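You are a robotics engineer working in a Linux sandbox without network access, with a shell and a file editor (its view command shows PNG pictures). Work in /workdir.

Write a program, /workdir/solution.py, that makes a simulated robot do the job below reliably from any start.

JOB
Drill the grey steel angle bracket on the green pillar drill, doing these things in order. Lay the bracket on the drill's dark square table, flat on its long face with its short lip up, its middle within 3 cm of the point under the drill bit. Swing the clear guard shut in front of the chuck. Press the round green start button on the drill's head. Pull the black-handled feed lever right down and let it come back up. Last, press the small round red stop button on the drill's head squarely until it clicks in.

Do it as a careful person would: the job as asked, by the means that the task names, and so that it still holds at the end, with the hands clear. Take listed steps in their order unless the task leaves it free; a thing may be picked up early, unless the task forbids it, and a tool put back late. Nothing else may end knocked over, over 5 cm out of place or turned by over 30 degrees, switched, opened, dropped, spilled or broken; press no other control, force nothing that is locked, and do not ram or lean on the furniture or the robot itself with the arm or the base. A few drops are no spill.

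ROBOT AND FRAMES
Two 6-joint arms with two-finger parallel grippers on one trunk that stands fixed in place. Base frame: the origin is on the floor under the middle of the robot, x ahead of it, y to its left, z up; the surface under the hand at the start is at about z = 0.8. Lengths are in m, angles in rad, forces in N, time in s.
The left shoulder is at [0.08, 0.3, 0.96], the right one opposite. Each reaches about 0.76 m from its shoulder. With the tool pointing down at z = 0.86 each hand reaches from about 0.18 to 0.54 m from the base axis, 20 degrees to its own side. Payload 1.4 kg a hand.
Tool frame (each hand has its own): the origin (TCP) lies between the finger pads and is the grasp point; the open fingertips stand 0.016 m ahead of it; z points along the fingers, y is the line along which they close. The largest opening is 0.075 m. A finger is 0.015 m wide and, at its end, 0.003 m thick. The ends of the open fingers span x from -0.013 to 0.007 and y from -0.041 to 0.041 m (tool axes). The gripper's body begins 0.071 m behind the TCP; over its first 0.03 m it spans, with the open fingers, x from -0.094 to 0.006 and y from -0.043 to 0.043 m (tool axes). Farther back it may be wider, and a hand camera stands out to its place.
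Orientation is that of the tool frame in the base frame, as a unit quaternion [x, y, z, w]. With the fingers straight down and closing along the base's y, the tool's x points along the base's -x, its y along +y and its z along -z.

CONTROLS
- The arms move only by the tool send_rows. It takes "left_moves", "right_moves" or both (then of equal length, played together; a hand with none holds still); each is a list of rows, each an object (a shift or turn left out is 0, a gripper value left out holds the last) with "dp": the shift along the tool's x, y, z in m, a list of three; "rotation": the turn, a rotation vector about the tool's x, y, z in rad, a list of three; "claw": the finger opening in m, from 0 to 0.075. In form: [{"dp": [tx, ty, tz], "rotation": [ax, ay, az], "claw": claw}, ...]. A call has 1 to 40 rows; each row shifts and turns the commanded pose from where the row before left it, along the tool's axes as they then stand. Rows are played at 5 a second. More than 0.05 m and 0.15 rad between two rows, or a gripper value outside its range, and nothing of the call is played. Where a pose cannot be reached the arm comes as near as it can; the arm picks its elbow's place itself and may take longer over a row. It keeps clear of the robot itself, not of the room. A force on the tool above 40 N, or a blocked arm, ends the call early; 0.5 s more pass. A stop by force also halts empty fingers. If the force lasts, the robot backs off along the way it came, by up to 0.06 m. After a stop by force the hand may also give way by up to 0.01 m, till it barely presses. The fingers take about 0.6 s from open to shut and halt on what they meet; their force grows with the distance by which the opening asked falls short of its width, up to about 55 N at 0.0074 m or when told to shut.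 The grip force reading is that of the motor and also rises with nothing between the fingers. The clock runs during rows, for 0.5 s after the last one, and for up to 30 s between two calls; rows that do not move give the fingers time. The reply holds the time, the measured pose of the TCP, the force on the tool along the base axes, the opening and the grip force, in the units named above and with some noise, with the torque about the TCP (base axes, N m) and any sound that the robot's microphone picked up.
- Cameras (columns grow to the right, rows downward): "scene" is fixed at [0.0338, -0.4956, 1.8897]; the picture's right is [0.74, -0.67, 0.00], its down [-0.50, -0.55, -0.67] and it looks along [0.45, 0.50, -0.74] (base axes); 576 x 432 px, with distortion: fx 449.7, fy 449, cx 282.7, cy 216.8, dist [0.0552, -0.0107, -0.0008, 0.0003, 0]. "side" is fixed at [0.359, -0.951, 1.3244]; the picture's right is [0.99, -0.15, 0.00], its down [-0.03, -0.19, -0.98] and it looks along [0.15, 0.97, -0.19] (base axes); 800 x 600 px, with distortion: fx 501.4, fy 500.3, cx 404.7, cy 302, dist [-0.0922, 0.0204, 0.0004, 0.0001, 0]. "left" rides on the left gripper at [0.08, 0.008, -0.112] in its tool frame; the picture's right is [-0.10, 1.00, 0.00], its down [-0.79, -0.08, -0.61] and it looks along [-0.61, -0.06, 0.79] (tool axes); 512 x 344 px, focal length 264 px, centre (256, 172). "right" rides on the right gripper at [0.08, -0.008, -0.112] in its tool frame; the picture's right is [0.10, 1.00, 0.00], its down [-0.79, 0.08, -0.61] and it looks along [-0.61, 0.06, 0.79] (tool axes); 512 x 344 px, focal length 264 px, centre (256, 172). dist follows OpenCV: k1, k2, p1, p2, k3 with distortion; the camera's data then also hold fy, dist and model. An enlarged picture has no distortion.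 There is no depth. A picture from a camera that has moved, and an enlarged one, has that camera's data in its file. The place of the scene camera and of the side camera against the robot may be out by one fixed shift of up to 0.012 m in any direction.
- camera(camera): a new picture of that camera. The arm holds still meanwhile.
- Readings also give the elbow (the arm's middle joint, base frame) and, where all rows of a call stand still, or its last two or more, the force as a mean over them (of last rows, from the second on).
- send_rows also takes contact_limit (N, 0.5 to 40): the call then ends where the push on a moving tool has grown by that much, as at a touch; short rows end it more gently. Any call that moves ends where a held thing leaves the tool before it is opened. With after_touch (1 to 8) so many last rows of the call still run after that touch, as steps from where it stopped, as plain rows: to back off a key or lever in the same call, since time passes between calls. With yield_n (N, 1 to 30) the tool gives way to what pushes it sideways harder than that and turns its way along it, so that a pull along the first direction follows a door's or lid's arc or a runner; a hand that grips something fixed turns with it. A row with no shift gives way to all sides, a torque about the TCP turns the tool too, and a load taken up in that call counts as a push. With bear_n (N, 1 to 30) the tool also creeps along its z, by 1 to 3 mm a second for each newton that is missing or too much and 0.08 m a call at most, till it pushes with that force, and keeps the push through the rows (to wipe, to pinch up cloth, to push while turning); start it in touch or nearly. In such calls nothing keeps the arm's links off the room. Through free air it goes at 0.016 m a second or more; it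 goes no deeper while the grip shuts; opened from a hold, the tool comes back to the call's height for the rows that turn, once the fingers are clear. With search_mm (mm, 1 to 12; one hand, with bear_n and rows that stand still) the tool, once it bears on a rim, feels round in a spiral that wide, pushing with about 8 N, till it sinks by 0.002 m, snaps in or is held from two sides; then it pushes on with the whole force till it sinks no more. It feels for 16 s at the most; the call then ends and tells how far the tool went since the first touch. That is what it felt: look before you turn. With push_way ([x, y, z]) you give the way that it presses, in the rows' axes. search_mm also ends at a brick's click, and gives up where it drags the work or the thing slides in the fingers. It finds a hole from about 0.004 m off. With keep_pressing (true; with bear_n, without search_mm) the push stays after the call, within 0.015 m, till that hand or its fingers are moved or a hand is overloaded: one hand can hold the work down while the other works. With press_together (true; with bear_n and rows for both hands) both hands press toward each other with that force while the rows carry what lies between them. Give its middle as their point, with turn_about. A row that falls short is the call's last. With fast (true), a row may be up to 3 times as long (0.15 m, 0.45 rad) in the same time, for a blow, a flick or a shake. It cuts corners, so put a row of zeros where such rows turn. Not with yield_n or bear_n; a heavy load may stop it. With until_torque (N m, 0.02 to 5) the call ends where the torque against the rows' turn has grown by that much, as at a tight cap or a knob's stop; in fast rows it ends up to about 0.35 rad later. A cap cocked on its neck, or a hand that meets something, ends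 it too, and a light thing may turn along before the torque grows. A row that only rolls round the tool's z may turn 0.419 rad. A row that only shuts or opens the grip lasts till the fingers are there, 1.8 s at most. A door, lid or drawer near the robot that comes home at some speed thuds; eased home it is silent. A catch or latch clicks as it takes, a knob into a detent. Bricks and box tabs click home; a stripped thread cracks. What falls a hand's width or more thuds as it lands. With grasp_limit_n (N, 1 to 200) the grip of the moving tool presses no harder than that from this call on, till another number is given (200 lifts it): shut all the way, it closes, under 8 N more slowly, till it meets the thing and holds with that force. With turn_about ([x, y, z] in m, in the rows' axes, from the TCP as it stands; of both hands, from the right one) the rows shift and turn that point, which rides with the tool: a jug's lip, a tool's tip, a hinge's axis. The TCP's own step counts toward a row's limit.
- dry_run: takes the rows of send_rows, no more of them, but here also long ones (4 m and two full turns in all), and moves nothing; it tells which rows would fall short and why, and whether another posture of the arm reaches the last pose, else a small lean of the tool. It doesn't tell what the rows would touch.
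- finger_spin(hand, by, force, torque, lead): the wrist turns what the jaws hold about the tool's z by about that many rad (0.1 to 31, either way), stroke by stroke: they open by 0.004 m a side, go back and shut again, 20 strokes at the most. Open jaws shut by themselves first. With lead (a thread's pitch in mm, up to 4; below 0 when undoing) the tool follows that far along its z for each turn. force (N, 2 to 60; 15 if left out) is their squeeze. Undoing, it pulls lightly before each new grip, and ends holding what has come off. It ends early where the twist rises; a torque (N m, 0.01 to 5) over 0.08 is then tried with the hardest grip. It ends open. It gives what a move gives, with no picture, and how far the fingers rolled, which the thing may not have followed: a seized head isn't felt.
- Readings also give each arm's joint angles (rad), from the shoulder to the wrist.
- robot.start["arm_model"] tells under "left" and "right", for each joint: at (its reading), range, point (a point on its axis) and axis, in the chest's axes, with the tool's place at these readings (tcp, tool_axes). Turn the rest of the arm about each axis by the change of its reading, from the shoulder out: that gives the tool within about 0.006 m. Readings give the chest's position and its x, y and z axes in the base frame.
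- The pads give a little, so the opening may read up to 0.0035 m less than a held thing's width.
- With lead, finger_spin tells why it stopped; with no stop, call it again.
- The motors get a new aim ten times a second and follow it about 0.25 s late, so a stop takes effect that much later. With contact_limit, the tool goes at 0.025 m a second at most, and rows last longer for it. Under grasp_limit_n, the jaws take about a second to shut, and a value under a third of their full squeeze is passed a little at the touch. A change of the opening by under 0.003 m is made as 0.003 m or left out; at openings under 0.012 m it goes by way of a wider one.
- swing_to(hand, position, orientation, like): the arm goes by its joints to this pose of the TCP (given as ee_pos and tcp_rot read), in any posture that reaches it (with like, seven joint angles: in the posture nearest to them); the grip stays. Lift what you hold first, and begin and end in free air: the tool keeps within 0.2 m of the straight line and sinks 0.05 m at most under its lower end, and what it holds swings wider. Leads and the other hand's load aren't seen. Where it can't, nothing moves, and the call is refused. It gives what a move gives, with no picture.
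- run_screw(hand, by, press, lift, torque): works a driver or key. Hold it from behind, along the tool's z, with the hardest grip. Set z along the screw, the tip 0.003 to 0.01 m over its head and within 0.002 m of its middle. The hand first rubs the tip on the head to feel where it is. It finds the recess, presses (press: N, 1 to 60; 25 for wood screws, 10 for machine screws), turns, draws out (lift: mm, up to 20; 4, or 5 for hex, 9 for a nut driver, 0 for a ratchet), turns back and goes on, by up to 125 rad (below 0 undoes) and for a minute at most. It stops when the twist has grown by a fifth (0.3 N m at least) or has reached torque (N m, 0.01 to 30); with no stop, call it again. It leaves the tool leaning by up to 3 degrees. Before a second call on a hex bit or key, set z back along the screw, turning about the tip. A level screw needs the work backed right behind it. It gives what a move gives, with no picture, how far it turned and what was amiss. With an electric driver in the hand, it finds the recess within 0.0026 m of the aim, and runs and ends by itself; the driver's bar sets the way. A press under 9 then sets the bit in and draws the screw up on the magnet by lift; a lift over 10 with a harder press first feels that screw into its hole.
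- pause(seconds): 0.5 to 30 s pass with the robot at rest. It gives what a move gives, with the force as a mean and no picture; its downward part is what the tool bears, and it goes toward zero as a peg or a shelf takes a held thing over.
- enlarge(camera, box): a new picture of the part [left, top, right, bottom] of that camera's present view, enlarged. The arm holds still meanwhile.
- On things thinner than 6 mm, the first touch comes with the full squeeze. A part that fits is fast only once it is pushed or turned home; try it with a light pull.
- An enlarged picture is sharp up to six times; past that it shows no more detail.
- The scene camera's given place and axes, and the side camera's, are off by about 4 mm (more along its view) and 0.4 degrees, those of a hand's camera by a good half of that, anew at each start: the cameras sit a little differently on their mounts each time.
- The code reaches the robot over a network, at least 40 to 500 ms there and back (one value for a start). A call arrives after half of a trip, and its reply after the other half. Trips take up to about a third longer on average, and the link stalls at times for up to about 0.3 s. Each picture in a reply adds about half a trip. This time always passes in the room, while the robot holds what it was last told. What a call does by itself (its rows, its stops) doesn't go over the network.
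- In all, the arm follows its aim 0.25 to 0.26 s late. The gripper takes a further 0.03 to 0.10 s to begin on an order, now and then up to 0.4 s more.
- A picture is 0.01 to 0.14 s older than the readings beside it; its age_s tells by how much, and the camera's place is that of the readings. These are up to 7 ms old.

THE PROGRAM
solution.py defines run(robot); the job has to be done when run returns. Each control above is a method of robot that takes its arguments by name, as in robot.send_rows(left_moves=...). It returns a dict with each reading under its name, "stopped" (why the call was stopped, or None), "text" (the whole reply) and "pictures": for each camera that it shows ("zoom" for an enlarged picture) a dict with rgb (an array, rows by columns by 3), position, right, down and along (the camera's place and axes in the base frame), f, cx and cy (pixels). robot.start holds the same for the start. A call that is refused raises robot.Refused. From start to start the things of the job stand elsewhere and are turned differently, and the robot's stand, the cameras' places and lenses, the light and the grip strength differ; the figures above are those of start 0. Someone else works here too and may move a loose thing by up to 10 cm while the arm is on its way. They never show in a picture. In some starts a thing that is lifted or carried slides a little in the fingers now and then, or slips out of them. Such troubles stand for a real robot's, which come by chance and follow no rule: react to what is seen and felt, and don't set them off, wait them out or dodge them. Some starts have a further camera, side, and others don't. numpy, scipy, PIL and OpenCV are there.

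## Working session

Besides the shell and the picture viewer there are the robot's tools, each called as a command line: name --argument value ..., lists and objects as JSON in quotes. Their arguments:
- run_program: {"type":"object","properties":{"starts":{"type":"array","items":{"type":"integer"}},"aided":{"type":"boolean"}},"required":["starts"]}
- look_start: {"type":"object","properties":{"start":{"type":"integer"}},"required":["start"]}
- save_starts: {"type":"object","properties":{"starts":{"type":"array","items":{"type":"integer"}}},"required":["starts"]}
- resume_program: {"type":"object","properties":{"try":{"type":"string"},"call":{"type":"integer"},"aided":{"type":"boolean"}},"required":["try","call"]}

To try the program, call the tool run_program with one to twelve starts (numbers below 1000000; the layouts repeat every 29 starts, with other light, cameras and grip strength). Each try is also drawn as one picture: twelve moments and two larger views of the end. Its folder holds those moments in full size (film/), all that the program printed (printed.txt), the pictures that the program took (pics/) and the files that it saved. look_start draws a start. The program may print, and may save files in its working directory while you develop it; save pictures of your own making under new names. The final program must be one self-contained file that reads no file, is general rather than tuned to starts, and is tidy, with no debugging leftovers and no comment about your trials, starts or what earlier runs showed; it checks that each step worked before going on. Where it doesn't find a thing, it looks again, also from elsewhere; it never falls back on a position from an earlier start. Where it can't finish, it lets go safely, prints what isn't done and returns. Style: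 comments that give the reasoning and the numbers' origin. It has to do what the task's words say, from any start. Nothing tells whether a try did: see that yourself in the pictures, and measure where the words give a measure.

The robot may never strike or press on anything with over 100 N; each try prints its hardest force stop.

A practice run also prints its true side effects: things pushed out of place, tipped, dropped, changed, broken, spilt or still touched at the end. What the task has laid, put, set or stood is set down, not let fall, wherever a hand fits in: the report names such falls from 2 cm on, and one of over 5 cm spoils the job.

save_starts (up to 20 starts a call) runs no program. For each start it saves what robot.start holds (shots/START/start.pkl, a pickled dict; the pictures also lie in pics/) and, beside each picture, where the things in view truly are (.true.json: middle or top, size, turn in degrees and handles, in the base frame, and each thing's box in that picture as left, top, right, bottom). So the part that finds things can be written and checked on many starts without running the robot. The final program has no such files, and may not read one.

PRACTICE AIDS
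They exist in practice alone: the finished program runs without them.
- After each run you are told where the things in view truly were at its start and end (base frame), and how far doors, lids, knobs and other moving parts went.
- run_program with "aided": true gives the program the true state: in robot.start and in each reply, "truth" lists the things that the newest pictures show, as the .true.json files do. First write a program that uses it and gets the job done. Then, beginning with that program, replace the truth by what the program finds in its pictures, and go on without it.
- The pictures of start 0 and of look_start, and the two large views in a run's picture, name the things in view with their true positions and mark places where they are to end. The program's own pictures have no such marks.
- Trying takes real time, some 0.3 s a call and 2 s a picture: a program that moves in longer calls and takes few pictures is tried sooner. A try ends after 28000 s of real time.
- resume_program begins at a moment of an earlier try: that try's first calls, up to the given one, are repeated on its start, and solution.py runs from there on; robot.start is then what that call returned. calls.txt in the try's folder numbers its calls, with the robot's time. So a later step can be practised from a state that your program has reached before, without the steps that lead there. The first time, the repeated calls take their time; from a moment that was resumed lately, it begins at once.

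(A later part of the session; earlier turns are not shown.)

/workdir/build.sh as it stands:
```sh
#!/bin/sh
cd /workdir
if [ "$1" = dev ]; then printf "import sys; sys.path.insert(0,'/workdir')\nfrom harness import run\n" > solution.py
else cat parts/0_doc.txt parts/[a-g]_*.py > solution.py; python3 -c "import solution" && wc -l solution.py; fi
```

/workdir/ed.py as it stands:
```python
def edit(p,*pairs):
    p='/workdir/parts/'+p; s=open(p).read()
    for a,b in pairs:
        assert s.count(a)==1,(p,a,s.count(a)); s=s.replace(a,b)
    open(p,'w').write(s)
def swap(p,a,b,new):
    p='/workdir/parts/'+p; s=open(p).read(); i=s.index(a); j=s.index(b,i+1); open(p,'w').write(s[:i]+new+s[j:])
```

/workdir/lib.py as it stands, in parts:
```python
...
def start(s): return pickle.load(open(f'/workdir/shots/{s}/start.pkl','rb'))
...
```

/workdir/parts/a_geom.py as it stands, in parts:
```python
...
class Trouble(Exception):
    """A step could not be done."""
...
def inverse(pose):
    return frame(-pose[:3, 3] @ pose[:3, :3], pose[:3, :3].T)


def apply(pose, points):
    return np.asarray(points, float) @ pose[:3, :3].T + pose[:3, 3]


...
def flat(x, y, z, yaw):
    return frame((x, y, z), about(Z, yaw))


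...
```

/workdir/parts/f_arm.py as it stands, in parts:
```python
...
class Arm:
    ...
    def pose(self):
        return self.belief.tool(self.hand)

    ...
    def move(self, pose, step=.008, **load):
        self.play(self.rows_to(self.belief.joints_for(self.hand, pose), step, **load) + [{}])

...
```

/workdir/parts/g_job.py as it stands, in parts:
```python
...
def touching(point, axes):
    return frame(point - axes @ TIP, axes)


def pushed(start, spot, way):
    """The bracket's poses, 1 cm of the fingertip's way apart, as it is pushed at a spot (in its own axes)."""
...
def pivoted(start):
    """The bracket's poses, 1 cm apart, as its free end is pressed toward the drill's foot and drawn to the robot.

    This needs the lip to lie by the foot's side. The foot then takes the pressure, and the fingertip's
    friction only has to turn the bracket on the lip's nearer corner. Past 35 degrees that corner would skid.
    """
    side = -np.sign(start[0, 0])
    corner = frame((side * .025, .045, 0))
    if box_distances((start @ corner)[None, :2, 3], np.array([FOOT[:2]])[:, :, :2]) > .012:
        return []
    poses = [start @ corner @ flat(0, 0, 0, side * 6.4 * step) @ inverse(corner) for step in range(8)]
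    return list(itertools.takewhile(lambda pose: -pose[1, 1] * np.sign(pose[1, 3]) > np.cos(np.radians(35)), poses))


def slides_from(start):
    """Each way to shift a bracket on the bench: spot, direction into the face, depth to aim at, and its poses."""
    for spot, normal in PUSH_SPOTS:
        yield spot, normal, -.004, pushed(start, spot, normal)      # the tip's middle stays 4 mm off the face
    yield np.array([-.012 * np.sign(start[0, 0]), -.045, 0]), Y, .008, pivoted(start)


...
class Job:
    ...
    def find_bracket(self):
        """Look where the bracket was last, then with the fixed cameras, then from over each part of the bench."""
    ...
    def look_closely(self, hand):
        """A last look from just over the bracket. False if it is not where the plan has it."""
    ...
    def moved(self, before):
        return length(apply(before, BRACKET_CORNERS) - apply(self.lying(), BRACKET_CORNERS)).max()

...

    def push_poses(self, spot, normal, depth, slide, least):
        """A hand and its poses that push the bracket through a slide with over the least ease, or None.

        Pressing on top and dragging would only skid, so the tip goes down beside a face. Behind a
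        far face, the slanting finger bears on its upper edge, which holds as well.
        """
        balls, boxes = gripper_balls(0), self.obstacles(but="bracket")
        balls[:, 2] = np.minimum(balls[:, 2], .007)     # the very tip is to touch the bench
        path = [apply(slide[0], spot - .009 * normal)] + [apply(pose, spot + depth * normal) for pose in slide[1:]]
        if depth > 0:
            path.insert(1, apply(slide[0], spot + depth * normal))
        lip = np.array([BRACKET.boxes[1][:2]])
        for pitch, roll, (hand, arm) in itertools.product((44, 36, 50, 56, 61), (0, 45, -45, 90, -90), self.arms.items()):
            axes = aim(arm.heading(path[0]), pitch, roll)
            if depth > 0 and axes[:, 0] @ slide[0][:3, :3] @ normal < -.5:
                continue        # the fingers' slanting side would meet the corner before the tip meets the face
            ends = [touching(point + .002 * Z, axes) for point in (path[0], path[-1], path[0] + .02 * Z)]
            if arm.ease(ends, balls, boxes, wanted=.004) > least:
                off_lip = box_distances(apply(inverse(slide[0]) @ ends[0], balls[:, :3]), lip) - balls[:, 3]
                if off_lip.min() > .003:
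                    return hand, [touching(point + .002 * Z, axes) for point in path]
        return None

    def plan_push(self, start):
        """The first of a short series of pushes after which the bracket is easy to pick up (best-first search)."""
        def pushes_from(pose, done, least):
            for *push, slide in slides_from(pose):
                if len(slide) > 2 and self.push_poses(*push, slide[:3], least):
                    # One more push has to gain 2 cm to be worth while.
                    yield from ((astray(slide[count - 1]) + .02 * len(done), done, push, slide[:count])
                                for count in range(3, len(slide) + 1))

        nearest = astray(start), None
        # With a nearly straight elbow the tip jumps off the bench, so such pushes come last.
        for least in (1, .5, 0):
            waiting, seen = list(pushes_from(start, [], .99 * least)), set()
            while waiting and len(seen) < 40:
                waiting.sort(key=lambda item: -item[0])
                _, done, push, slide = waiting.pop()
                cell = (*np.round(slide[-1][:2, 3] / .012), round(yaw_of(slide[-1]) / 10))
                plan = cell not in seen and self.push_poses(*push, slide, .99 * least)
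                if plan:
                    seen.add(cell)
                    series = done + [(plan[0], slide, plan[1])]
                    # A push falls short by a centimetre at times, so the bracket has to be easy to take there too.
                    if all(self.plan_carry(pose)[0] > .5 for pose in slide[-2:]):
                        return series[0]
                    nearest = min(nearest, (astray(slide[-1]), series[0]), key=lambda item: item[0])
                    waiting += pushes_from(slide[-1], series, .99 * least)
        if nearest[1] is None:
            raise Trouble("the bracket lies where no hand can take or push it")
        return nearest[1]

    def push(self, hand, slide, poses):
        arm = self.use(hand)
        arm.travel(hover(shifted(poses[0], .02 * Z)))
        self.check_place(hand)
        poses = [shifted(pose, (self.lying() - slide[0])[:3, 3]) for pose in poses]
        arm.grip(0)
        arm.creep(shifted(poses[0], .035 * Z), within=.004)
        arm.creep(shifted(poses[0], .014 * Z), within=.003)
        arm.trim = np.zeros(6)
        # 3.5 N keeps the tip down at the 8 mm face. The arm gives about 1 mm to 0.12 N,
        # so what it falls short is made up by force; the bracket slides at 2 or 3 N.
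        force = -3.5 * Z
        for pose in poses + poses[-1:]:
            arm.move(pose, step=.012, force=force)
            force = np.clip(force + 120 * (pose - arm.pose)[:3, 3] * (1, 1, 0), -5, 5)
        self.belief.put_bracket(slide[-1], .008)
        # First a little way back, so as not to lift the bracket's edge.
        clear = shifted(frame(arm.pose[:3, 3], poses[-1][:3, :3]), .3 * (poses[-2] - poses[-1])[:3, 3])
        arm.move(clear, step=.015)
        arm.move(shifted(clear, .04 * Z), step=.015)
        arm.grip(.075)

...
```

```bash
cd /workdir && sed -n 420,780p parts/g_job.py
```

```text
        arm.creep(shifted(poses[0], .035 * Z), within=.004)
        arm.creep(shifted(poses[0], .014 * Z), within=.003)
        arm.trim = np.zeros(6)
        # 3.5 N keeps the tip down at the 8 mm face. The arm gives about 1 mm to 0.12 N,
        # so what it falls short is made up by force; the bracket slides at 2 or 3 N.
        force = -3.5 * Z
        for pose in poses + poses[-1:]:
            arm.move(pose, step=.012, force=force)
            force = np.clip(force + 120 * (pose - arm.pose)[:3, 3] * (1, 1, 0), -5, 5)
        self.belief.put_bracket(slide[-1], .008)
        # First a little way back, so as not to lift the bracket's edge.
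        clear = shifted(frame(arm.pose[:3, 3], poses[-1][:3, :3]), .3 * (poses[-2] - poses[-1])[:3, 3])
        arm.move(clear, step=.015)
        arm.move(shifted(clear, .04 * Z), step=.015)
        arm.grip(.075)

    def check_grip(self, arm):
        """See how the bracket sits in the fingers now, and where the hand is under its weight."""
        view = self.hand_view(arm.hand)
        self.belief.loosen(Belief.BRACKET, [.06, .02, .06, .003, .001, .003])
        self.adopt(self.attempt(view, BRACKET, Belief.bracket, .65))
        view.block(apply(inverse(self.belief.eye(view)) @ self.belief.bracket(), BRACKET_CORNERS[BRACKET_CORNERS[:, 2] < .01]))
        view.maps.clear()
        self.gauge(view)

    def setting_pose(self, arm, target, planned):
        """The tool's pose that lays the bracket on a target, levelled as far as the arm can."""
        held = inverse(arm.pose) @ self.belief.bracket()
        balls, boxes = gripper_balls(JAWS), self.obstacles(but="bracket")
        for share in (1, .5, 0):
            axes = blend(planned, target @ inverse(held), share)[:3, :3]
            bracket = frame(axes=axes) @ held
            lowest = apply(bracket, BRACKET_CORNERS)[:, 2].min()
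            pose = frame(target[:3, 3] - (*bracket[:2, 3], lowest), axes)
            if arm.ease([pose], balls, boxes) > 0:
                break
        return pose

    def holding(self, arm):
        """The 8 mm lip reads 4.5 to 8 mm, as the pads give."""
        return .004 < arm.width < .012

    def carry(self, way, target):
        arm = self.use(way[0])
        arm.travel(hover(grasp(self.lying(), *way[1:])))
        self.check_place(arm.hand)
        start = self.lying()
        taking, planned = grasp(start, *way[1:]), grasp(target, *way[1:])
        arm.grip(JAWS)
        arm.creep(taking)
        arm.grip(0)
        if not self.holding(arm):
            raise Trouble("the fingers missed the lip")
        # The closing fingers centre the lip.
        self.belief.put_bracket(shifted(start, start[:3, 1] * ((arm.pose - taking)[:3, 3] @ start[:3, 1])), .003)
        self.belief.take_bracket(arm.hand)
        arm.creep(shifted(taking, .012 * Z), within=.005)
        if start[2, 3] < -.01:
            arm.move(hover(taking), step=.015)
            arm.travel(shifted(hover(planned), .01 * Z))
            self.check_grip(arm)
        setting = self.setting_pose(arm, target, planned)
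        arm.creep(shifted(setting, .012 * Z), within=.003)
        if not self.holding(arm):
            raise Trouble("the bracket slipped out")
        self.set_down(arm, setting)

    def set_down(self, arm, pose):
        """Lower the bracket and let the surface take its weight before the fingers open."""
        arm.creep(shifted(pose, .001 * Z), within=.003)
        arm.move(shifted(pose, -.003 * Z), share=.3)
        arm.trim = np.zeros(6)
        arm.move(frame(arm.pose[:3, 3], pose[:3, :3]), share=0)
        arm.grip(JAWS)
        self.belief.put_bracket(self.lying(), .005)
        arm.move(hover(arm.pose), step=.012)

    def recover(self):
        """After a mishap: lay down what is still held, open the fingers and draw the hands up."""
        for arm in self.arms.values():
            if arm.loaded and self.holding(arm):
                self.lay_aside(arm)
            elif not arm.resting:
                if arm.loaded:
                    x, y, z = self.belief.bracket()[:3, 3]
                    level = max([level for level in surface_at(x, y) if level < z + .01], default=BENCH_Z)
                    self.belief.put_bracket(flat(x, y, level, yaw_of(self.belief.bracket())), .01)
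                arm.grip(np.clip(arm.width + .01, JAWS, .075))
                arm.trim = np.zeros(6)
                arm.move(hover(arm.pose), step=.012)
            arm.confirm_command()

    def lay_aside(self, arm):
        """Set a held bracket down on the surface under it, or else on a free stretch of bench."""
        now = self.belief.bracket()
        x, y, z = now[:3, 3]
        below = [flat(x, y, level, yaw_of(now)) for level in surface_at(x, y) if -.01 < z - level < .07]
        target = (below or BENCH_STOPS)[0]
        pose = self.setting_pose(arm, target, shifted(arm.pose, (target - now)[:3, 3]))
        if not below:
            arm.travel(hover(pose))
        self.set_down(arm, pose)

    def lay_bracket(self):
        """Look, make one carry or push, and look again, until the bracket is seen under the bit."""
        fresh, mishaps = False, 0
        for _ in range(24):
            try:
                if not fresh:
                    self.find_bracket()
                self.known_holds = {}
                start = self.lying()
                # Seen to 3 mm or so, a bracket within 2 cm is safely within the task's 3 cm.
                if start[2, 3] == 0 and length(start[:2, 3]) < .02:
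                    if not fresh:
                        return
                    fresh = False
                    continue
                fresh = True
                ease, way, target = self.plan_carry(start)
                if way and (ease > .5 or start[2, 3] > BENCH_Z):
                    if self.look_closely(way[0]):
                        self.carry(way, target)
                else:
                    hand, slide, poses = self.plan_push(start)
                    if self.look_closely(hand):
                        self.push(hand, slide, poses)
                        fresh = False
            except Trouble as trouble:
                fresh, mishaps = False, mishaps + 1
                if mishaps > 8:
                    raise
                print("Trying again:", trouble)
                self.recover()
        raise Trouble("the bracket could not be brought under the bit")

    # -- guard, buttons, lever

    def easiest(self, choices, poses_for, opening, but):
        """Of choices (hand, manner), the first that is easy, or else the easiest, for all the poses of a step."""
        balls, boxes = gripper_balls(opening), self.obstacles(but)
        ease, hand, manner = max(((min(self.arms[hand].ease(poses_for(manner), balls, boxes), .6), hand, manner)
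                                  for hand, manner in choices), key=lambda item: item[0])
        if ease <= 0:
            raise Trouble("no hand reaches the " + but)
        return hand, manner

    def see_guard(self, hand):
        """Measure the guard's angle by the yellow strip along its clear pane."""
        self.arms[hand].grip(.075)
        view = self.look(hand, (-.05, .05, .17), (.3, .35, .26), (70, 60, 80), wanted=.04)
        if view is None:
            raise Trouble("the guard cannot be looked at")
        to_camera = inverse(self.belief.eye(view))

        def yellow(opened, z):
            points = apply(to_camera, [on_guard(.07, along, z, opened) for along in np.linspace(.004, .102, 20)])
            return view.colours(points) @ (.5, .5, -1) * view.shows(points)

        # Yellow signs hang behind the drill, so only what is yellower than above and below it counts.
        angles = np.arange(0, 101, 2)
        scores = [np.clip(yellow(a, .21) - np.maximum(yellow(a, .198), yellow(a, .222)), 0, .6).mean() for a in angles]
        if max(scores) > .15:
            self.guard = angles[np.argmax(scores)]
        return max(scores) > .15

    def shut_guard(self):
        def pushing(manner, opened, off=0):
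            # Low on the pane, under its knob and 2 cm from its free edge. The hand turns with the pane:
            # fingers that pointed at the hinge would wedge it.
            swing, pitch = manner
            return touching(on_guard(.073 + off, .085, .122, opened), aim(-25 - swing * max(opened, 0) / 90, pitch))

        choices = [(hand, (swing, pitch)) for hand in HANDS[::-1] for swing in (35, 25) for pitch in (80, 86, 76)]
        hand, manner = self.easiest(choices, lambda m: [pushing(m, a) for a in (90, 45, 0, -6)], 0, "guard")
        self.calibrate(hand)
        arm = self.use(hand)
        self.see_guard(hand)
        arm.grip(0)
        arm.travel(pushing(manner, self.guard, .04))
        arm.creep(pushing(manner, self.guard, .01), within=.004)
        arm.heard = ""
        # The catch clicks as it takes; past the shut angle each step adds some 5 N.
        for opened in [*np.arange(self.guard, 12, -13), 8, 4, 1, -2, -5, -8]:
            if "click" in arm.heard:
                break
            arm.move(pushing(manner, opened), step=.012)
            if arm.miss(pushing(manner, opened)) > .025:
                raise Trouble("the guard does not give way")
        self.guard = 0
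        arm.move(backed(pushing(manner, 0, .03), .02))
        seen = self.see_guard(hand)
        if (self.guard > 10 and seen) or ("click" not in arm.heard and (self.guard > 2 or not seen)):
            raise Trouble("the guard has not latched")

    def patch(self, view, point):
        spots = apply(inverse(self.belief.eye(view)), point + [(0, y, z) for y in (-.003, 0, .003) for z in (-.003, 0, .003)])
        return np.median(view.colours(spots), axis=0) if view.shows(spots).mean() > .6 else None

    def see_panel(self, hand):
        """Look at the head. Give the green button's place, the red one's, and whether the lamp is lit."""
        self.calibrate(hand)
        self.arms[hand].grip(.075)
        for aside in (0, -.03, .03):
            view = self.look(hand, (-.079, aside, .31), (.24, .28, .32), (85, 75, 92), wanted=.04)
            colours = [self.patch(view, point) for point in (*BUTTONS, LAMP, LAMP + (.007, .022, 0))] if view else [None]
            if all(colour is not None for colour in colours):
                greener = (colours[0] - colours[1]) @ (-1, 1, 0)
                if abs(greener) > .5:
                    return (*BUTTONS[::1 if greener > 0 else -1], (colours[2] - colours[3]).mean() > .5)
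        raise Trouble("the drill's buttons are not to be made out")

    def switch(self, on):
        """Press the green or the red button, with shut fingers along its axis, unless the lamp shows it done."""
        def poses_for(axes):
            return [touching(button + depth * X, axes) for button in BUTTONS for depth in (-.04, .004)]

        choices = [(hand, aim(yaw, pitch, roll)) for yaw, pitch in ((0, 89), (5, 87), (-5, 87), (10, 85), (-10, 85))
                   for roll in (0, 90, -90) for hand in HANDS]
        hand, axes = self.easiest(choices, poses_for, 0, "buttons")
        green, red, lit = self.see_panel(hand)
        if lit == on and self.pressed == on:
            return
        arm, face = self.use(hand), touching(green if on else red, axes)
        arm.grip(0)
        arm.travel(shifted(face, -.035 * X))
        self.gauge(self.hand_view(hand))
        arm.creep(shifted(face, -.006 * X), within=.0012)
        arm.heard = ""
        self.pressed, self.started = on, self.started or on
        # The button goes in by 4 mm. Aiming at a force rather than deeper keeps the tip from skidding.
        for force in (3, 6, 10, 14):
            arm.move(shifted(face, .004 * X), step=.004, force=force * X)
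            if "click" in arm.heard:
                break
        arm.move(shifted(face, -.002 * X))
        arm.move(shifted(face, -.04 * X), step=.015)
        if self.see_panel(hand)[2] != on:
            raise Trouble("the lamp shows that the drill has not " + ("started" if on else "stopped"))

    def see_lever(self, hand):
        """Look at the lever. Give whether its black handle shows at rest, darker than what is beside it."""
        view = self.look(hand, on_lever(.12) + .02 * Y, (.32, .28, .36, .24), (90, 100, 80, 110), wanted=.04)
        if view is None:
            return False
        handle = np.array([on_lever(radius) for radius in np.linspace(.115, .18, 9)])
        on, beside = (apply(inverse(self.belief.eye(view)), handle - aside * Y) for aside in (0, .028))
        darker = (view.colours(beside) - view.colours(on)).mean(1)[view.shows(on) & view.shows(beside)]
        return len(darker) > 1 and np.median(darker) > .4

    def pull_lever(self):
        def holding(pitches, pulled):
            # At a yaw of 10 degrees the pads lie flat on the outward leaning handle all the way.
            # The wrist goes along with the lever's turn as far as it can; for the rest the handle turns in the pads.
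            # It is held near its end: farther in, the fingertips would catch on the belt cover.
            return frame(on_lever(.177, pulled), aim(10, np.interp(pulled, (0, LEVER_ON_WORK), pitches)))

        def lead(pulled, force, squeeze):
            """Aim at an angle with a pull along the arc. Give the angle reached, or None if the handle got away."""
            way = on_lever(1, pulled + 1) - on_lever(1, pulled)
            try:
                arm.tug(holding(pitches, pulled), force * way / length(way), squeeze)
            except Trouble as trouble:
                # A soft arm that merely sticks may count as blocked; it can go on from where it is.
                if "blocked" not in str(trouble):
                    return None
            x, _, z = arm.pose[:3, 3] - LEVER_HUB
            return LEVER_REST - np.degrees(np.arctan2(z, -x)) if in_hand() else None

        def in_hand():
            return .024 < arm.width < .035      # the handle reads about 30 mm

        choices = [(hand, (top, bottom)) for hand in HANDS for bottom in (112, 104) for top in (92, 100, 108, 116)]
        hand, pitches = self.easiest(choices, lambda p: [holding(p, a) for a in range(0, 91, 30)], .055, "lever")
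        self.calibrate(hand)
        arm = self.use(hand)
        arm.grip(.075)
        self.see_lever(hand)
        arm.travel(backed(holding(pitches, 0), .075))
        self.gauge(self.hand_view(hand))
        arm.grip(.055)
        arm.creep(holding(pitches, 0))
        arm.grip(0, limit=14)
        arm.trim = np.zeros(6)
        # Each step aims 5 degrees ahead, and what it falls short adds to the pull. The lever is right down
        # when it gives no more under a growing pull, near the angle at which the bit meets the flange.
        pulled, force, stalled = 0, 2, 0
        while stalled < 3 and in_hand() and force < 18 and pulled < LEVER_STOP:
            # The pads hold 0.75 of the squeeze. More squeeze than is needed keeps the handle from turning
            # in them, which stops mattering at the bottom.
            reached = lead(pulled + 5, force, 45 if pulled + 5 > LEVER_ON_WORK else max(14, 3 * force))
            if reached is None:
                break
            force += .35 * (pulled + 5 - reached)
            stalled = stalled + 1 if reached > LEVER_ON_WORK - 3 and reached - pulled < 1.5 else 0
            pulled = reached
        # Let the spring lift the lever, with the hand going along so that it doesn't fly up. The fingers
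        # open 12 degrees short of the top, where they are still well clear of the belt cover.
        for back in np.linspace(pulled, min(pulled, 12 + max(pulled - LEVER_ON_WORK, 0)), 10)[1:]:
            if in_hand():
                lead(back, back / 60, 26)
        arm.grip(.06)
        arm.move(backed(arm.pose, .08), step=.015)
        arm.confirm_command()
        arm.grip(.075)
        if stalled < 2 and pulled < LEVER_STOP:
            raise Trouble("the lever did not come right down")
        if not self.see_lever(hand):
            raise Trouble("the lever is not seen to be up again")

    def repeat(self, step):
        for left in (2, 1, 0):
            try:
                return step()
            except Trouble as trouble:
                if not left:
                    raise
                print("Trying again:", trouble)
                self.recover()

    def finish(self):
        for arm in self.arms.values():
            arm.rest()

    def leave_safe(self):
        """When the job can't be finished: let go, stop the drill if it was started, and draw back."""
        steps = [("let go", self.recover)]
        steps += [("stop the drill", lambda: self.repeat(lambda: self.switch(False)))] if self.started else []
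        for name, step in steps + [("take the hands away", self.finish)]:
            try:
                step()
            except (Trouble, self.robot.Refused) as trouble:
                print("Could not %s: %s" % (name, trouble))


def run(robot):
    job = Job(robot)
    steps = [("find the drill", job.find_drill),
             ("lay the bracket under the bit", job.lay_bracket),
             ("shut the guard", lambda: job.repeat(job.shut_guard)),
             ("make sure that the bracket is still under the bit", job.lay_bracket),
             ("start the drill", lambda: job.repeat(lambda: job.switch(True))),
             ("pull the feed lever", lambda: job.repeat(job.pull_lever)),
             ("stop the drill", lambda: job.repeat(lambda: job.switch(False))),
             ("take the hands away", lambda: job.repeat(job.finish))]
    for done, (_, step) in enumerate(steps):
        try:
            step()
        except (Trouble, robot.Refused) as trouble:
            print("Giving up:", trouble)
            print("Not done:", "; ".join(name for name, _ in steps[done:]))
            job.leave_safe()
            return
    print("The bracket is drilled and the drill is stopped.")
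```

```bash
cd /workdir && cat harness.py lib.py lg.sh vs.py vp.py t2.py t10.py; ls runs | tail -12; ls shots/28 shots/28/pics; cat shots/28/pics/*side*.true.json | head -60
```

```text
"development only: logs every call, and every fit against the truth"
import sys; sys.path.insert(0,'/workdir')
import lib, pickle, numpy as np, time, traceback
from lib import *
class Proxy:
    def __init__(s,robot,replay=None):
        s.r=robot; s.start=replay[0][2] if replay else robot.start; s.Refused=getattr(robot,'Refused',KeyError); s.log=[('start',{},s.start)]; s.T={}; s.take(s.start); s.replay=replay; s.t=0; s.cmd={h:read_pose(s.start,h) for h in HANDS}
    def take(s,o):
        for t in o.get('truth',[]) or []: s.T[t['name']]=t
        s.t=o.get('time',getattr(s,'t',0))
    def __getattr__(s,n):
        def f(**k):
            if s.replay and len(s.log)<len(s.replay):
                assert s.replay[len(s.log)][0]==n,(len(s.log),n); o=s.replay[len(s.log)][2]
            else: o=getattr(s.r,n)(**k)
            rep=s.replay and len(s.log)<len(s.replay)
            if rep: k=s.replay[len(s.log)][1]
            for h in HANDS:
                for r in k.get(h+'_moves',[]): s.cmd[h]=s.cmd[h]@frame(r.get('dp',(0,0,0)),turn(r.get('rotation',(0,0,0))))
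                if o.get('stopped') and (h+'_moves' in k): s.cmd[h]=read_pose(o,h)
                if rep and h+'_moves' in k: S['job'].arms[h].command=s.cmd[h]
            s.log.append((n,k,o)); s.take(o)
            ex=[l for l in o['text'].split('\n') if l.startswith(('heard','stopped')) or 'out of reach' in l or 'itself' in l]
            if ex: out('   !',len(s.log)-1,[e[:110] for e in ex])
            return o
        return f
LOG=[]; DATA=[]
def out(*a): LOG.append(' '.join(str(x) for x in a))
def P(T): return '(%.3f %.3f %.3f y%.0f)'%(*T[:3,3],yaw_of(T))
S={}
def instrument(px,pics):
    def wrap(cls,name,after=None,before=None):
        f=getattr(cls,name)
        def g(self,*a,**k):
            if cls is Job: S['job']=self
            if before: before(self,*a,**k)
            r=f(self,*a,**k)
            if after: after(self,r,*a,**k)
            return r
        setattr(cls,name,g)
    def tb():
        B=px.T.get('engine bracket'); D=px.T.get('drill table')
        return '' if not B or not D else 'true (%.3f %.3f %.3f y%.0f t%s)'%(*(np.array(B['centre'])-D['top']-[0,0,.015]),B['yaw']-90,B['tilt'])
    def now(n): return px.T.get(n,{}).get('now')
    def head(n,fmt=lambda *a,**k:''): return lambda s,*a,**k: out('#%d t%.0f %s'%(len(px.log)-1,px.t,n),fmt(*a,**k))
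    ft=Belief.fit
    def fit(b,view,shape,where,loose=False):
        T0=b.tool(view.camera) if view.camera in HANDS else None
        q=ft(b,view,shape,where,loose); S['q']=q; S['d']=twist_of(inverse(T0)@b.tool(view.camera)) if T0 is not None else np.zeros(6)
        if shape is BRACKET: S.setdefault('bq',[]).append(round(float(q),2))
        return q
    Belief.fit=fit
    def shot(j,v,tag):
        if v is None: return
        im=draw(j.belief,v,[(DRILL,np.eye(4))]+([(BRACKET,j.belief.bracket())] if j.bracket_known else [])); im=cv2.resize(im,(512,344))
        if v.camera in HANDS: im=np.ascontiguousarray(im[::-1,::-1])
        cv2.putText(im,'%d %s %s'%(len(px.log)-1,v.camera,tag),(5,18),0,.6,(255,255,0),2); pics[len(px.log)-1]=im
    def ag(j,r,v): out('   gauge #%d'%(len(px.log)-1),v.camera,'q%.2f'%S['q'],np.degrees(S['d'][:3]).round(1),(S['d'][3:]*1000).round()); shot(j,v,'q%.2f'%S['q'])
    wrap(Job,'gauge',ag)
    def asb(j,r,v): out('   spot',r,sorted(S.pop('bq',[]))[::-1][:3],P(j.belief.bracket()),tb()); shot(j,v,str(r))
    def dump(j,v):
        if v is not None:
            B=px.T.get('engine bracket'); D=px.T.get('drill table')
            DATA.append(dict(call=len(px.log)-1,belief=copy.deepcopy(j.belief).__dict__,known=j.bracket_known,camera=v.camera,picture=list(px.log[-1][2]['pictures'].values())[0],free=v.free.copy(),
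                true=B and D and (np.array(B['centre'])-D['top']-[0,0,.015],B['yaw']-90,B['tilt'])))
    wrap(Job,'spot_bracket',asb,before=dump)
    wrap(Job,'check_grip',lambda j,r,a: out('   grip',S.pop('bq',''),P(j.belief.bracket()),np.degrees(twist_of(j.belief.bracket())[:3]).round(1),'moved',np.degrees(j.belief.state[4:7]).round(1),(j.belief.state[7:10]*1000).round(),tb()))
    wrap(Job,'carry',before=head('carry',lambda w,t:'%s %s'%(w,P(t))))
    wrap(Job,'push',before=head('push',lambda h,sl,ps:'%s at %s %dcm to %s p%.0f r%.0f'%(h,apply(inverse(sl[0])@ps[0],TIP)[:2].round(3),len(sl)-1,P(sl[-1]),np.degrees(np.arccos(-ps[0][2,2])),np.degrees(np.arctan2(ps[0][2,1],-ps[0][2,0])))))
    wrap(Job,'see_guard',lambda j,r,h: out('   guard',r,j.guard,'true',now('chuck guard')))
    wrap(Job,'see_lever',lambda j,r,h: out('   lever up',r,now('drill feed lever')))
    wrap(Job,'see_panel',lambda j,r,h: out('   panel',h,r[2]))
    def acp(j,r,h): out('   place',S.pop('bq',''),P(j.belief.bracket()),tb())
    wrap(Job,'check_place',acp); wrap(Job,'find_drill')
    for n in ('find_bracket','set_down','shut_guard','switch','pull_lever','recover','finish'): wrap(Job,n,before=head(n))
    def ac(a,r,goal,**k): a.miss(goal)>.003 and out('   creep',a.hand[0],'#%d'%(len(px.log)-1),((a.pose-goal)[:3,3]*1000).round(1),np.degrees(twist_of(inverse(goal)@a.pose)[:3]).round(1),'trim',np.degrees(a.trim).round(1))
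    wrap(Arm,'creep',ac)
    def am(a,r,pose,step=0,**k):
        if 'force' in k and k['force'][2]<0: (LOG[-1].startswith('    lag') or out('    lag')); LOG[-1]+=' %d,%d,%d'%tuple(((a.pose-pose)[:3,3]*1000).round())
        elif 'force' in k: out('      push',a.hand[0],np.round(k['force'],1),((a.pose-pose)[:3,3]*1000).round(1),np.degrees(twist_of(inverse(pose)@a.pose)[:3]).round(1),'F',px.log[-1][2][a.hand+'_force'])
    wrap(Arm,'move',am)
    def at(a,r,pose,force,sq): (LOG[-1].startswith('    lev') or out('    lev')); LOG[-1]+=' %.0f/%.0f:%.0f'%(LEVER_REST-np.degrees(np.arctan2(a.pose[2,3]-.3,.02-a.pose[0,3])),now('drill feed lever') or 0,length(force))
    wrap(Arm,'tug',at)
def run(robot,replay=None):
    px=Proxy(robot,replay); pics={}; instrument(px,pics); t0=time.process_time()
    lib.print=lambda *a: (out('PRINT',*a),print(*a))
    try: lib.run(px)
    except Exception: tb=[l for l in traceback.format_exc().split('\n') if l.startswith('  File') and 'harness' not in l]; tb=[l.split('/')[-1] for l in tb]+[traceback.format_exc().split('\n')[-2][:200]]; out(*tb); print(tb[-3:])
    out('calls',len(px.log),'t',px.t,'cpu %.0f'%(time.process_time()-t0)); print(LOG[-1])
    if robot is None: return pics
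    pickle.dump(DATA,open('spots.pkl','wb'))
    open('dev.txt','w').write('\n'.join(LOG)+'\n'); pickle.dump(px.log,open('calls.pkl','wb')); pickle.dump({k:cv2.imencode('.jpg',v)[1] for k,v in pics.items()},open('shots.pkl','wb'))

def resume(runname,n):
    return lambda robot: run(robot,pickle.load(open(f'/workdir/runs/{runname}/calls.pkl','rb'))[:n+1])
import pickle,sys,glob,json,time
for f in sorted(glob.glob('/workdir/parts/[a-y]_*.py')): exec(compile(open(f).read(),f,'exec'))
from mont import mont
np.set_printoptions(precision=4,suppress=True,linewidth=170)
def truth(s):
    T={}
    for f in glob.glob(f'/workdir/shots/{s}/pics/*.true.json'):
        for t in json.load(open(f))['things']: T[t['name']]=t
    return T
def start(s): return pickle.load(open(f'/workdir/shots/{s}/start.pkl','rb'))
def draw(b,view,things,z=1,gamma=.7):
    im=cv2.resize((255*(view.rgb/255.)**gamma*(.75+.25*view.free[...,None])).astype(np.uint8),None,fx=z,fy=z,interpolation=cv2.INTER_CUBIC)
    for sh,pose in things:
        P=inverse(b.eye(view))@pose; pts=apply(P,sh.edges(inverse(P)[:3,3],5/view.focal)[0])
        for u in view.pixels(pts[view.shows(pts)]): cv2.circle(im,tuple(np.round((u+.5)*z-.5).astype(int)),1,(255,0,255) if sh is DRILL else (255,255,0),-1 )
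    return im
#!/bin/sh
r=$(echo $1 | sed 's/_/_start/')
sed 's/-0\./-./g; s/ 0\./ ./g; s/\[0\./[./g; s/(0\./(./g; s/  */ /g' runs/$r/dev.txt | cut -c1-${2:-200}
import sys,pickle,cv2,glob
from mont import mont
sc=float(sys.argv[2]); ims=[]
for a in sys.argv[3:]:
    r,ks=a.split(':'); S=pickle.load(open('runs/%s_start%s/shots.pkl'%tuple(r.split('_')),'rb'))
    ims+=[cv2.resize(cv2.imdecode(S[k],1),None,fx=sc,fy=sc,interpolation=cv2.INTER_AREA) for k in ([int(k) for k in ks.split(',')] if ks else list(S))]
mont(ims,int(sys.argv[1]),'v/a.png')
import sys,cv2,numpy as np,glob
from mont import mont
run=sys.argv[1].replace('_','_start'); ims=[]
for n in sys.argv[3:]:
    f=glob.glob(f'runs/{run}/pics/{int(n):03d}_*.png')[0]; im=cv2.imread(f)[...,::-1]
    if 'left' in f or 'right' in f: im=im[::-1,::-1]
    im=np.ascontiguousarray((255*(im/255.)**.7).astype(np.uint8)); im=cv2.resize(im,(512,344)); cv2.putText(im,f.split('/')[-1],(5,18),0,.6,(255,255,0),2); ims.append(im)
mont(ims,int(sys.argv[2]),'v/a.png')
from lib import *
import lib
class R: pass
def job(s):
    r=R(); r.start=start(s); j=Job(r); T=truth(s); D=np.array(T['drill table']['top']); j.belief.put_drill(frame(D-j.belief.state[:3])); j.known_holds={}
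    B=T.get('engine bracket') or truth(s+29)['engine bracket']; return j,flat(*(np.array(B['centre'])-D-[0,0,.015]).round(4),B['yaw']-90)
def P(T): return ('(%.3f %.3f %d)'%(*T[:2,3],round(yaw_of(T)))).replace('0.','.')
def sim(a):
    s,d=a; j,B=job(s); B=shifted(B,(d[0],d[1],0))@flat(0,0,0,d[2]); t0=time.time(); o=P(B); n=0
    for k in range(9):
        e,w,t=j.plan_carry(B)
        if w and (e>.5 or B[2,3]>BENCH_Z+.001):
            o+=' %s%d/%d %.1f'%(w[0][0],w[1],w[2],e)+'BTG'[int(t[2,3]==0)+any(t is g for g in GOALS)]; B=t
            if any(t is g for g in GOALS): break
        else:
            try: h,sl,ps=j.plan_push(B)
            except Trouble: o+=' FAIL'; break
            n+=1; B=sl[-1]; o+=' PUSH%s e%.2f %d,%d %dcm p%d r%d %s'%(h[0],j.belief.joints_for(h,ps[0])[2],*(apply(inverse(sl[0])@ps[0],TIP)[:2]*1000),len(sl)-1,np.degrees(np.arccos(-ps[0][2,2])).round(),np.degrees(np.arctan2(ps[0][2,1],-ps[0][2,0])).round(),P(B))
    else: o+=' STUCK'
    return s,n,o,time.time()-t0
if __name__=='__main__':
    import multiprocessing as mp
    for s,n,o,t in mp.Pool().map(sim,[(s,(0,0,0)) for s in range(29)]):
        if n or "FAIL" in o: print(s,o,'%.0fs'%t)
from t2 import *
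import t2
def one(dx):
    j0=t2.job
    def jb(s):
        j,B=j0(s); j.belief.state[46]=dx; j.belief.state[34+3]=dx/.0042*np.pi/180; return j,B
    t2.job=jb; r=sim((28,(0,0,0))); t2.job=j0; return dx,r[2],round(r[3])
if __name__=='__main__':
    import multiprocessing as mp
    for r in mp.Pool().map(one,[-.02,-.01,0,.01]): print(*r)
028_start0
028_start11
028_start14
028_start9
029_start15
029_start16
029_start18
029_start26
030_start57
030_start86
031_start28
031_start57
shots/28:
pics
start.pkl

shots/28/pics:
000_left.json
000_left.png
000_left.true.json
000_right.json
000_right.png
000_right.true.json
000_scene.json
000_scene.png
000_scene.true.json
000_side.json
000_side.png
000_side.true.json
{"time_s": 0.0, "things": [{"name": "engine bracket", "centre": [0.712, 0.03, 0.815], "size": [0.09, 0.05, 0.03], "yaw": 90.0, "tilt": 0, "foot_top_z": [0.8, 0.83], "box": [515, 402, 551, 437]}, {"name": "drill table", "top": [0.6, 0.2, 0.92], "size": [0.024, 0.024], "yaw": -90.0}, {"name": "chuck guard", "centre": [0.583, 0.317, 1.076], "handles": [[0.534, 0.349, 1.1]], "moves": "turns", "axis": [0.0, 0.0, -1.0], "pivot": [0.625, 0.256, 1.1], "now": 90.0, "shut_open": [0.0, 100.0], "box": [424, 247, 462, 294]}, {"name": "pillar drill start button", "centre": [0.526, 0.228, 1.25], "handles": [[0.521, 0.228, 1.25]], "moves": "slides", "axis": [1.0, 0.0, 0.0], "now": -0.0, "shut_open": [0.0, 0.004], "box": [435, 210, 441, 219]}, {"name": "drill feed lever", "centre": [0.541, 0.111, 1.305], "handles": [[0.52, 0.106, 1.327]], "moves": "turns", "axis": [0.0, -1.0, 0.0], "pivot": [0.62, 0.127, 1.22], "now": -0.0, "shut_open": [0.0, 100.0], "box": [432, 176, 499, 246]}, {"name": "pillar drill stop button", "centre": [0.526, 0.172, 1.25], "handles": [[0.521, 0.172, 1.25]], "moves":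 "slides", "axis": [1.0, 0.0, 0.0], "now": -0.0, "shut_open": [0.0, 0.004], "box": [441, 216, 447, 227]}, {"name": "wire wheel start button", "centre": [0.531, -0.41, 0.86], "handles": [[0.526, -0.41, 0.86]], "moves": "slides", "axis": [1.0, 0.0, 0.0], "now": -0.0, "shut_open": [0.0, 0.004], "box": [522, 556, 532, 571]}, {"name": "wire wheel stop button", "centre": [0.531, -0.465, 0.86], "handles": [[0.526, -0.465, 0.86]], "moves": "slides", "axis": [1.0, 0.0, 0.0], "now": -0.0, "shut_open": [0.0, 0.004], "box": [534, 583, 544, 594]}, {"name": "drill chuck", "centre": [0.6, 0.2, 1.069], "moves": "turns", "axis": [0.0, 0.0, 1.0], "pivot": [0.6, 0.2, 1.07], "now": 0.0, "shut_open": [0.0, 360.0], "box": [461, 278, 479, 322]}, {"name": "wire brush wheel", "centre": [0.62, -0.58, 0.96], "moves": "turns", "axis": [0.0, -1.0, 0.0], "pivot": [0.62, -0.58, 0.96], "now": 0.0, "shut_open": [0.0, 360.0], "box": [587, 550, 670, 615]}, {"name": "drill quill", "centre": [0.6, 0.2, 1.143], "moves": "slides", "axis": [0.0, 0.0, -1.0], "now": -0.0, "shut_open": [0.0, 0.08], "box": [462, 262, 480, 280]}, {"name": "hand tools drawer", "centre": [0.553, 0.0, 0.659], "handles": [[0.337, 0.0, 0.68]], "moves": "slides", "axis": [-1.0, 0.0, 0.0], "now": 0.0, "shut_open": [0.0, 0.359], "box": [367, 435, 412, 590]}]}
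```

View /workdir/shots/28/pics/000_side.png

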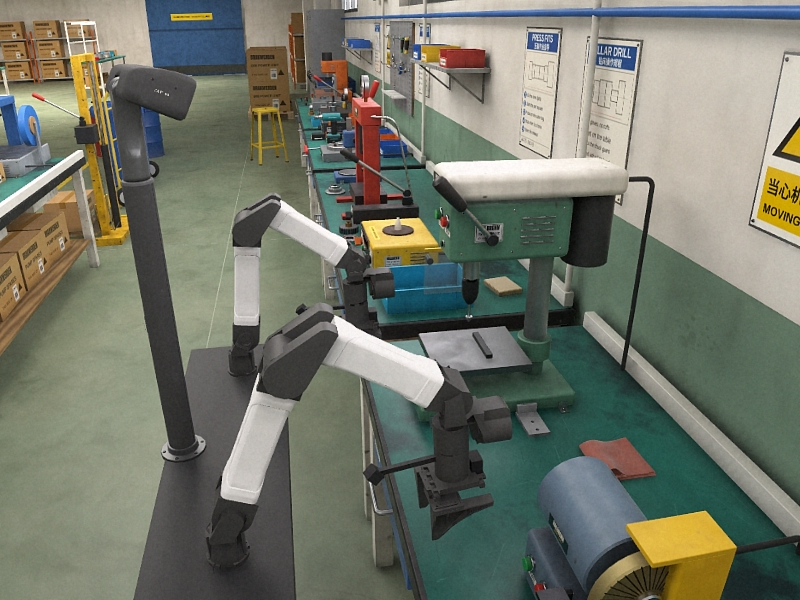

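```bash
cd /workdir && ./lg.sh 030_86 230 | head -60; ./lg.sh 031_28 230 | head -40
```

```text
#6 t16 find_bracket 
#6 t16 finish 
 gauge #7 scene q0.93 [. . .] [. . .]
 spot True [.88, .87, .72] (.113 -.170 -.120 y0) true (.112 -.170 -.120 y0 t0)
 gauge #9 right q0.95 [-2.3 -2.5 -1. ] [ -8. 13. -13.]
 gauge #11 right q0.85 [ . -.8 -.4] [ 3. -5. -3.]
 spot True [1.0, .88] (.113 -.170 -.119 y-0) true (.112 -.170 -.120 y0 t0)
#11 t32 push right at [ .034 -.036] 3cm to (.098 -.172 -.120 y-21) p61 r90
 place [1.0] (.113 -.170 -.119 y-0) true (.112 -.170 -.120 y0 t0)
 creep r #21 [-8.9 -2.7 -3.1] [ .1 -. -. ] trim [-.1 .3 .2 -.1 .1 .3]
 creep r #26 [-8.9 -4.4 2.5] [-.5 -.2 .1] trim [-. -1.2 2.2 -1. .1 . ]
 lag -7,-3,5 11,2,36 13,6,42 2,3,13 -1,1,5
#34 t64 find_bracket 
 gauge #36 right q0.90 [ .3 -.1 -. ] [-3. -2. .]
 spot True [1.0, .93] (.113 -.169 -.120 y0) true (.112 -.170 -.120 y0 t0)
PRINT Trying again: the bracket lies where no hand can take or push it
#36 t69 recover 
#38 t72 find_bracket 
 gauge #40 right q0.93 [-. -. -.1] [ 1. 3. -1.]
 spot True [1.0, .93] (.113 -.170 -.120 y0) true (.112 -.170 -.120 y0 t0)
PRINT Trying again: the bracket lies where no hand can take or push it
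#40 t74 recover 
#42 t77 find_bracket 
 gauge #44 right q0.92 [-. -.1 . ] [ . 1. -1.]
 spot True [1.0, .95] (.112 -.169 -.120 y0) true (.112 -.170 -.120 y0 t0)
PRINT Trying again: the bracket lies where no hand can take or push it
#44 t79 recover 
#46 t83 find_bracket 
 gauge #48 right q0.93 [ .1 -. -. ] [ . -. -.]
 spot True [1.0, .89] (.112 -.169 -.120 y0) true (.112 -.170 -.120 y0 t0)
PRINT Trying again: the bracket lies where no hand can take or push it
#48 t84 recover 
#50 t88 find_bracket 
 gauge #52 right q0.94 [ . -. .] [-. . -.]
 spot True [1.0, .93] (.112 -.170 -.120 y0) true (.112 -.170 -.120 y0 t0)
PRINT Trying again: the bracket lies where no hand can take or push it
#52 t89 recover 
#54 t93 find_bracket 
 gauge #56 right q0.95 [ . -. -.] [-. . -.]
 spot True [1.0, .89] (.112 -.170 -.120 y0) true (.112 -.170 -.120 y0 t0)
PRINT Trying again: the bracket lies where no hand can take or push it
#56 t94 recover 
#58 t98 find_bracket 
 gauge #60 right q0.88 [ . -. .] [-. . -.]
 spot True [1.0, .93] (.112 -.170 -.120 y0) true (.112 -.170 -.120 y0 t0)
PRINT Trying again: the bracket lies where no hand can take or push it
#60 t100 recover 
#62 t104 find_bracket 
 gauge #64 right q0.91 [ . -. -.] [-. -. -.]
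 spot True [1.0, .91] (.113 -.170 -.120 y0) true (.112 -.170 -.120 y0 t0)
PRINT Trying again: the bracket lies where no hand can take or push it
#64 t105 recover 
#66 t109 find_bracket 
 gauge #68 right q0.94 [-. -. -.] [-1. -. -.]
 spot True [1.0, .89] (.113 -.169 -.120 y0) true (.112 -.170 -.120 y0 t0)
PRINT Trying again: the bracket lies where no hand can take or push it
#68 t110 recover 
#70 t114 find_bracket 
 gauge #72 right q0.93 [. . .] [ . -. -.]
 spot True [1.0, .93] (.113 -.169 -.120 y0) true (.112 -.170 -.120 y0 t0)
#6 t18 find_bracket 
#6 t18 finish 
 gauge #7 scene q0.91 [. . .] [. . .]
 spot True [.79, .79, .79] (.112 -.170 -.120 y-0) true (.112 -.170 -.120 y0 t0)
 gauge #9 right q0.95 [-2.3 -2.5 -1.1] [-10. 20. -12.]
 gauge #11 right q0.80 [ .1 -.9 -.4] [ 1. -4. -2.]
 spot True [.98, .83] (.114 -.169 -.119 y-0) true (.112 -.170 -.120 y0 t0)
#11 t36 push right at [-.012 -.054] 3cm to (.096 -.175 -.120 y-19) p44 r90
 place [1.0] (.114 -.169 -.119 y-0) true (.112 -.170 -.120 y0 t0)
 creep r #21 [-10.4 -2.9 -3.9] [ .3 -. .1] trim [ . -.1 -.1 -.1 . -.2]
 creep r #26 [-7.6 -2.9 -.5] [.2 .1 . ] trim [ . 2. -3.4 1.6 -.2 -.2]
 lag -12,-4,-2 -9,-18,-2 -2,-2,-2 14,5,21 10,1,5 1,0,-3
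#35 t75 find_bracket 
 gauge #37 right q0.90 [ .3 -.1 .1] [-1. -2. -1.]
 spot True [1.0, .93] (.112 -.170 -.120 y0) true (.112 -.170 -.120 y0 t0)
 gauge #39 right q0.89 [-.3 -.3 -.1] [ . 1. -2.]
 spot True [.99, .81] (.112 -.170 -.119 y-1) true (.112 -.170 -.120 y0 t0)
#39 t84 push right at [-.012 -.054] 5cm to (.084 -.176 -.120 y-32) p50 r90
 place [1.0] (.112 -.170 -.119 y-0) true (.112 -.170 -.120 y0 t0)
 lag -5,-4,-3 -1,-15,-2 6,-12,-2 5,-4,-2 4,2,-3 1,6,-3 1,6,-3 1,6,-3
#59 t117 find_bracket 
 gauge #61 right q0.88 [.3 .1 .2] [-3. -1. -1.]
 spot True [.98, .98, .98] (.111 -.169 -.120 y-2) true (.112 -.169 -.120 y-2 t0)
 gauge #63 right q0.87 [-.2 -.3 -.2] [ . 1. -1.]
 spot True [.99, .84] (.111 -.169 -.119 y-2) true (.112 -.169 -.120 y-2 t0)
#63 t127 push right at [-.012 -.054] 3cm to (.095 -.174 -.120 y-21) p50 r90
 place [1.0] (.111 -.169 -.119 y-2) true (.112 -.169 -.120 y-2 t0)
 creep r #70 [.4 .2 3.1] [-.2 .1 -.1] trim [ .1 1.1 -1.3 .7 -.2 .2]
 lag -5,-3,-3 -2,-15,-2 5,-12,-3 6,-5,-2 2,3,-3 1,4,-3
#82 t159 find_bracket 
 gauge #84 right q0.89 [.4 . .2] [-2. -1. -1.]
 spot True [1.0, .93] (.111 -.168 -.120 y-3) true (.111 -.168 -.120 y-3 t0)
 gauge #86 right q0.89 [-.2 -.3 -.2] [ . 1. -1.]
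 spot True [.98, .8] (.110 -.168 -.119 y-4) true (.111 -.168 -.120 y-3 t0)
#86 t168 push right at [-.012 -.054] 4cm to (.089 -.173 -.120 y-29) p50 r90
 place [1.0] (.110 -.168 -.119 y-3) true (.111 -.168 -.120 y-3 t0)
 creep r #93 [ 1.4 -.4 3.1] [-.1 . . ] trim [ .1 1.3 -1.9 1.5 -.2 .1]
 lag -5,-4,-2 -2,-15,-2 5,-12,-2 7,-5,-3 2,2,-3 0,6,-3 0,6,-3
#105 t200 find_bracket 
 gauge #107 right q0.88 [.2 . .1] [-3. -2. -.]
```

```bash
cd /workdir && cp -r parts keep/parts_v3 && python3 - <<'E'
from ed import *
edit('g_job.py',
('''    poses = [start @ corner @ flat(0, 0, 0, side * 6.4 * step) @ inverse(corner) for step in range(8)]''',
 '''    poses = [start @ corner @ flat(0, 0, 0, side * 6.4 * step) @ inverse(corner) for step in (0, *range(8))]'''),
('''    """Each way to shift a bracket on the bench: spot, direction into the face, depth to aim at, and its poses."""
    for spot, normal in PUSH_SPOTS:
        yield spot, normal, -.004, pushed(start, spot, normal)      # the tip's middle stays 4 mm off the face
    yield np.array([-.012 * np.sign(start[0, 0]), -.045, 0]), Y, .008, pivoted(start)''',
 '''    """Each way to shift a bracket on the bench: spot, direction into the face, added press in N, and its poses."""
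    for spot, normal in PUSH_SPOTS:
        yield spot, normal, 0, pushed(start, spot, normal)
    yield np.array([-.012 * np.sign(start[0, 0]), -.045, 0]), Y, 8, pivoted(start)'''),
('''    def push_poses(self, spot, normal, depth, slide, least):
        """A hand and its poses that push the bracket through a slide with over the least ease, or None.''',
 '''    def push_poses(self, spot, normal, press, slide, least):
        """A hand, its poses and its presses that push the bracket through a slide with over the least ease, or None.'''),
('''        path = [apply(slide[0], spot - .009 * normal)] + [apply(pose, spot + depth * normal) for pose in slide[1:]]
        if depth > 0:
            path.insert(1, apply(slide[0], spot + depth * normal))
''','''        # The tip comes down 9 mm off the face, and its middle stays 4 mm off it.
        path = [apply(slide[0], spot - .009 * normal)] + [apply(pose, spot - .004 * normal) for pose in slide[1:]]
        presses = [0 * normal] + [press * pose[:3, :3] @ normal for pose in slide[1:]]
'''),
('if depth > 0 and axes','if press and axes'),
('return hand, [touching(point + .002 * Z, axes) for point in path]','return hand, [touching(point + .002 * Z, axes) for point in path], presses'),
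('series = done + [(plan[0], slide, plan[1])]','series = done + [(slide, *plan)]'),
('def push(self, hand, slide, poses):','def push(self, slide, hand, poses, presses):'),
('''        for pose in poses + poses[-1:]:
            arm.move(pose, step=.012, force=force)
''','''        for pose, press in zip(poses + poses[-1:], presses + presses[-1:]):
            arm.move(pose, step=.012, force=force + press)
'''),
('''                    hand, slide, poses = self.plan_push(start)
                    if self.look_closely(hand):
                        self.push(hand, slide, poses)
                        fresh = False
''','''                    slide, hand, *manner = self.plan_push(start)
                    if self.look_closely(hand):
                        self.push(slide, hand, *manner)
                        self.find_bracket()
                        if self.moved(start) < .006:
                            raise Trouble("the push did not shift the bracket")
'''))
E
sed -i "s/lambda h,sl,ps:'%s at/lambda sl,h,ps,pr:'%s at/" harness.py; sed -i 's/try: h,sl,ps=j.plan_push(B)/try: sl,h,ps,pr=j.plan_push(B)/' t2.py; OMP_NUM_THREADS=1 python3 t10.py; ./build.sh dev
```

```text
-0.02 (.112 -.170 0) PUSHr e0.73 -11,-53 4cm p50 r90 (.096 -.176 -19) PUSHr e0.52 34,-4 2cm p61 r90 (.078 -.172 -28) PUSHr e0.70 33,7 7cm p61 r90 (.017 -.172 -28) PUSHr e0.94 34,21 7cm p50 r90 (-.038 -.167 3) PUSHr e1.53 -33,-35 2cm p44 r0 (-.028 -.171 18) PUSHr e0.74 33,7 7cm p44 r0 (-.095 -.193 18) PUSHr e1.39 33,8 7cm p44 r0 (-.161 -.214 18) l0/74 1.0G 5
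-0.01 (.112 -.170 0) PUSHr e0.86 -12,-54 6cm p50 r90 (.084 -.176 -32) PUSHr e0.62 34,20 7cm p61 r90 (.031 -.168 0) PUSHr e0.82 33,20 7cm p50 r90 (-.024 -.182 31) PUSHr e0.90 33,7 7cm p44 r0 (-.084 -.219 31) l0/50 1.0T l0/74 1.0G 2
0 (.112 -.170 0) PUSHr e0.72 -11,-53 5cm p44 r90 (.090 -.176 -26) PUSHr e0.65 34,8 7cm p56 r90 (.027 -.172 -26) PUSHr e0.80 34,21 7cm p44 r90 (-.028 -.168 6) PUSHr e1.00 33,20 7cm p44 r45 (-.081 -.189 38) PUSHr e1.42 33,-5 7cm p44 r0 (-.141 -.214 6) l0/74 0.6G 2
0.01 (.112 -.170 0) PUSHr e0.85 -12,-53 6cm p44 r90 (.084 -.176 -32) PUSHr e0.75 33,21 7cm p56 r90 (.031 -.168 0) PUSHr e0.75 33,20 7cm p50 r45 (-.024 -.182 31) PUSHr e1.08 33,8 7cm p44 r0 (-.084 -.219 31) l0/50 1.0T l0/74 1.0G 2
```

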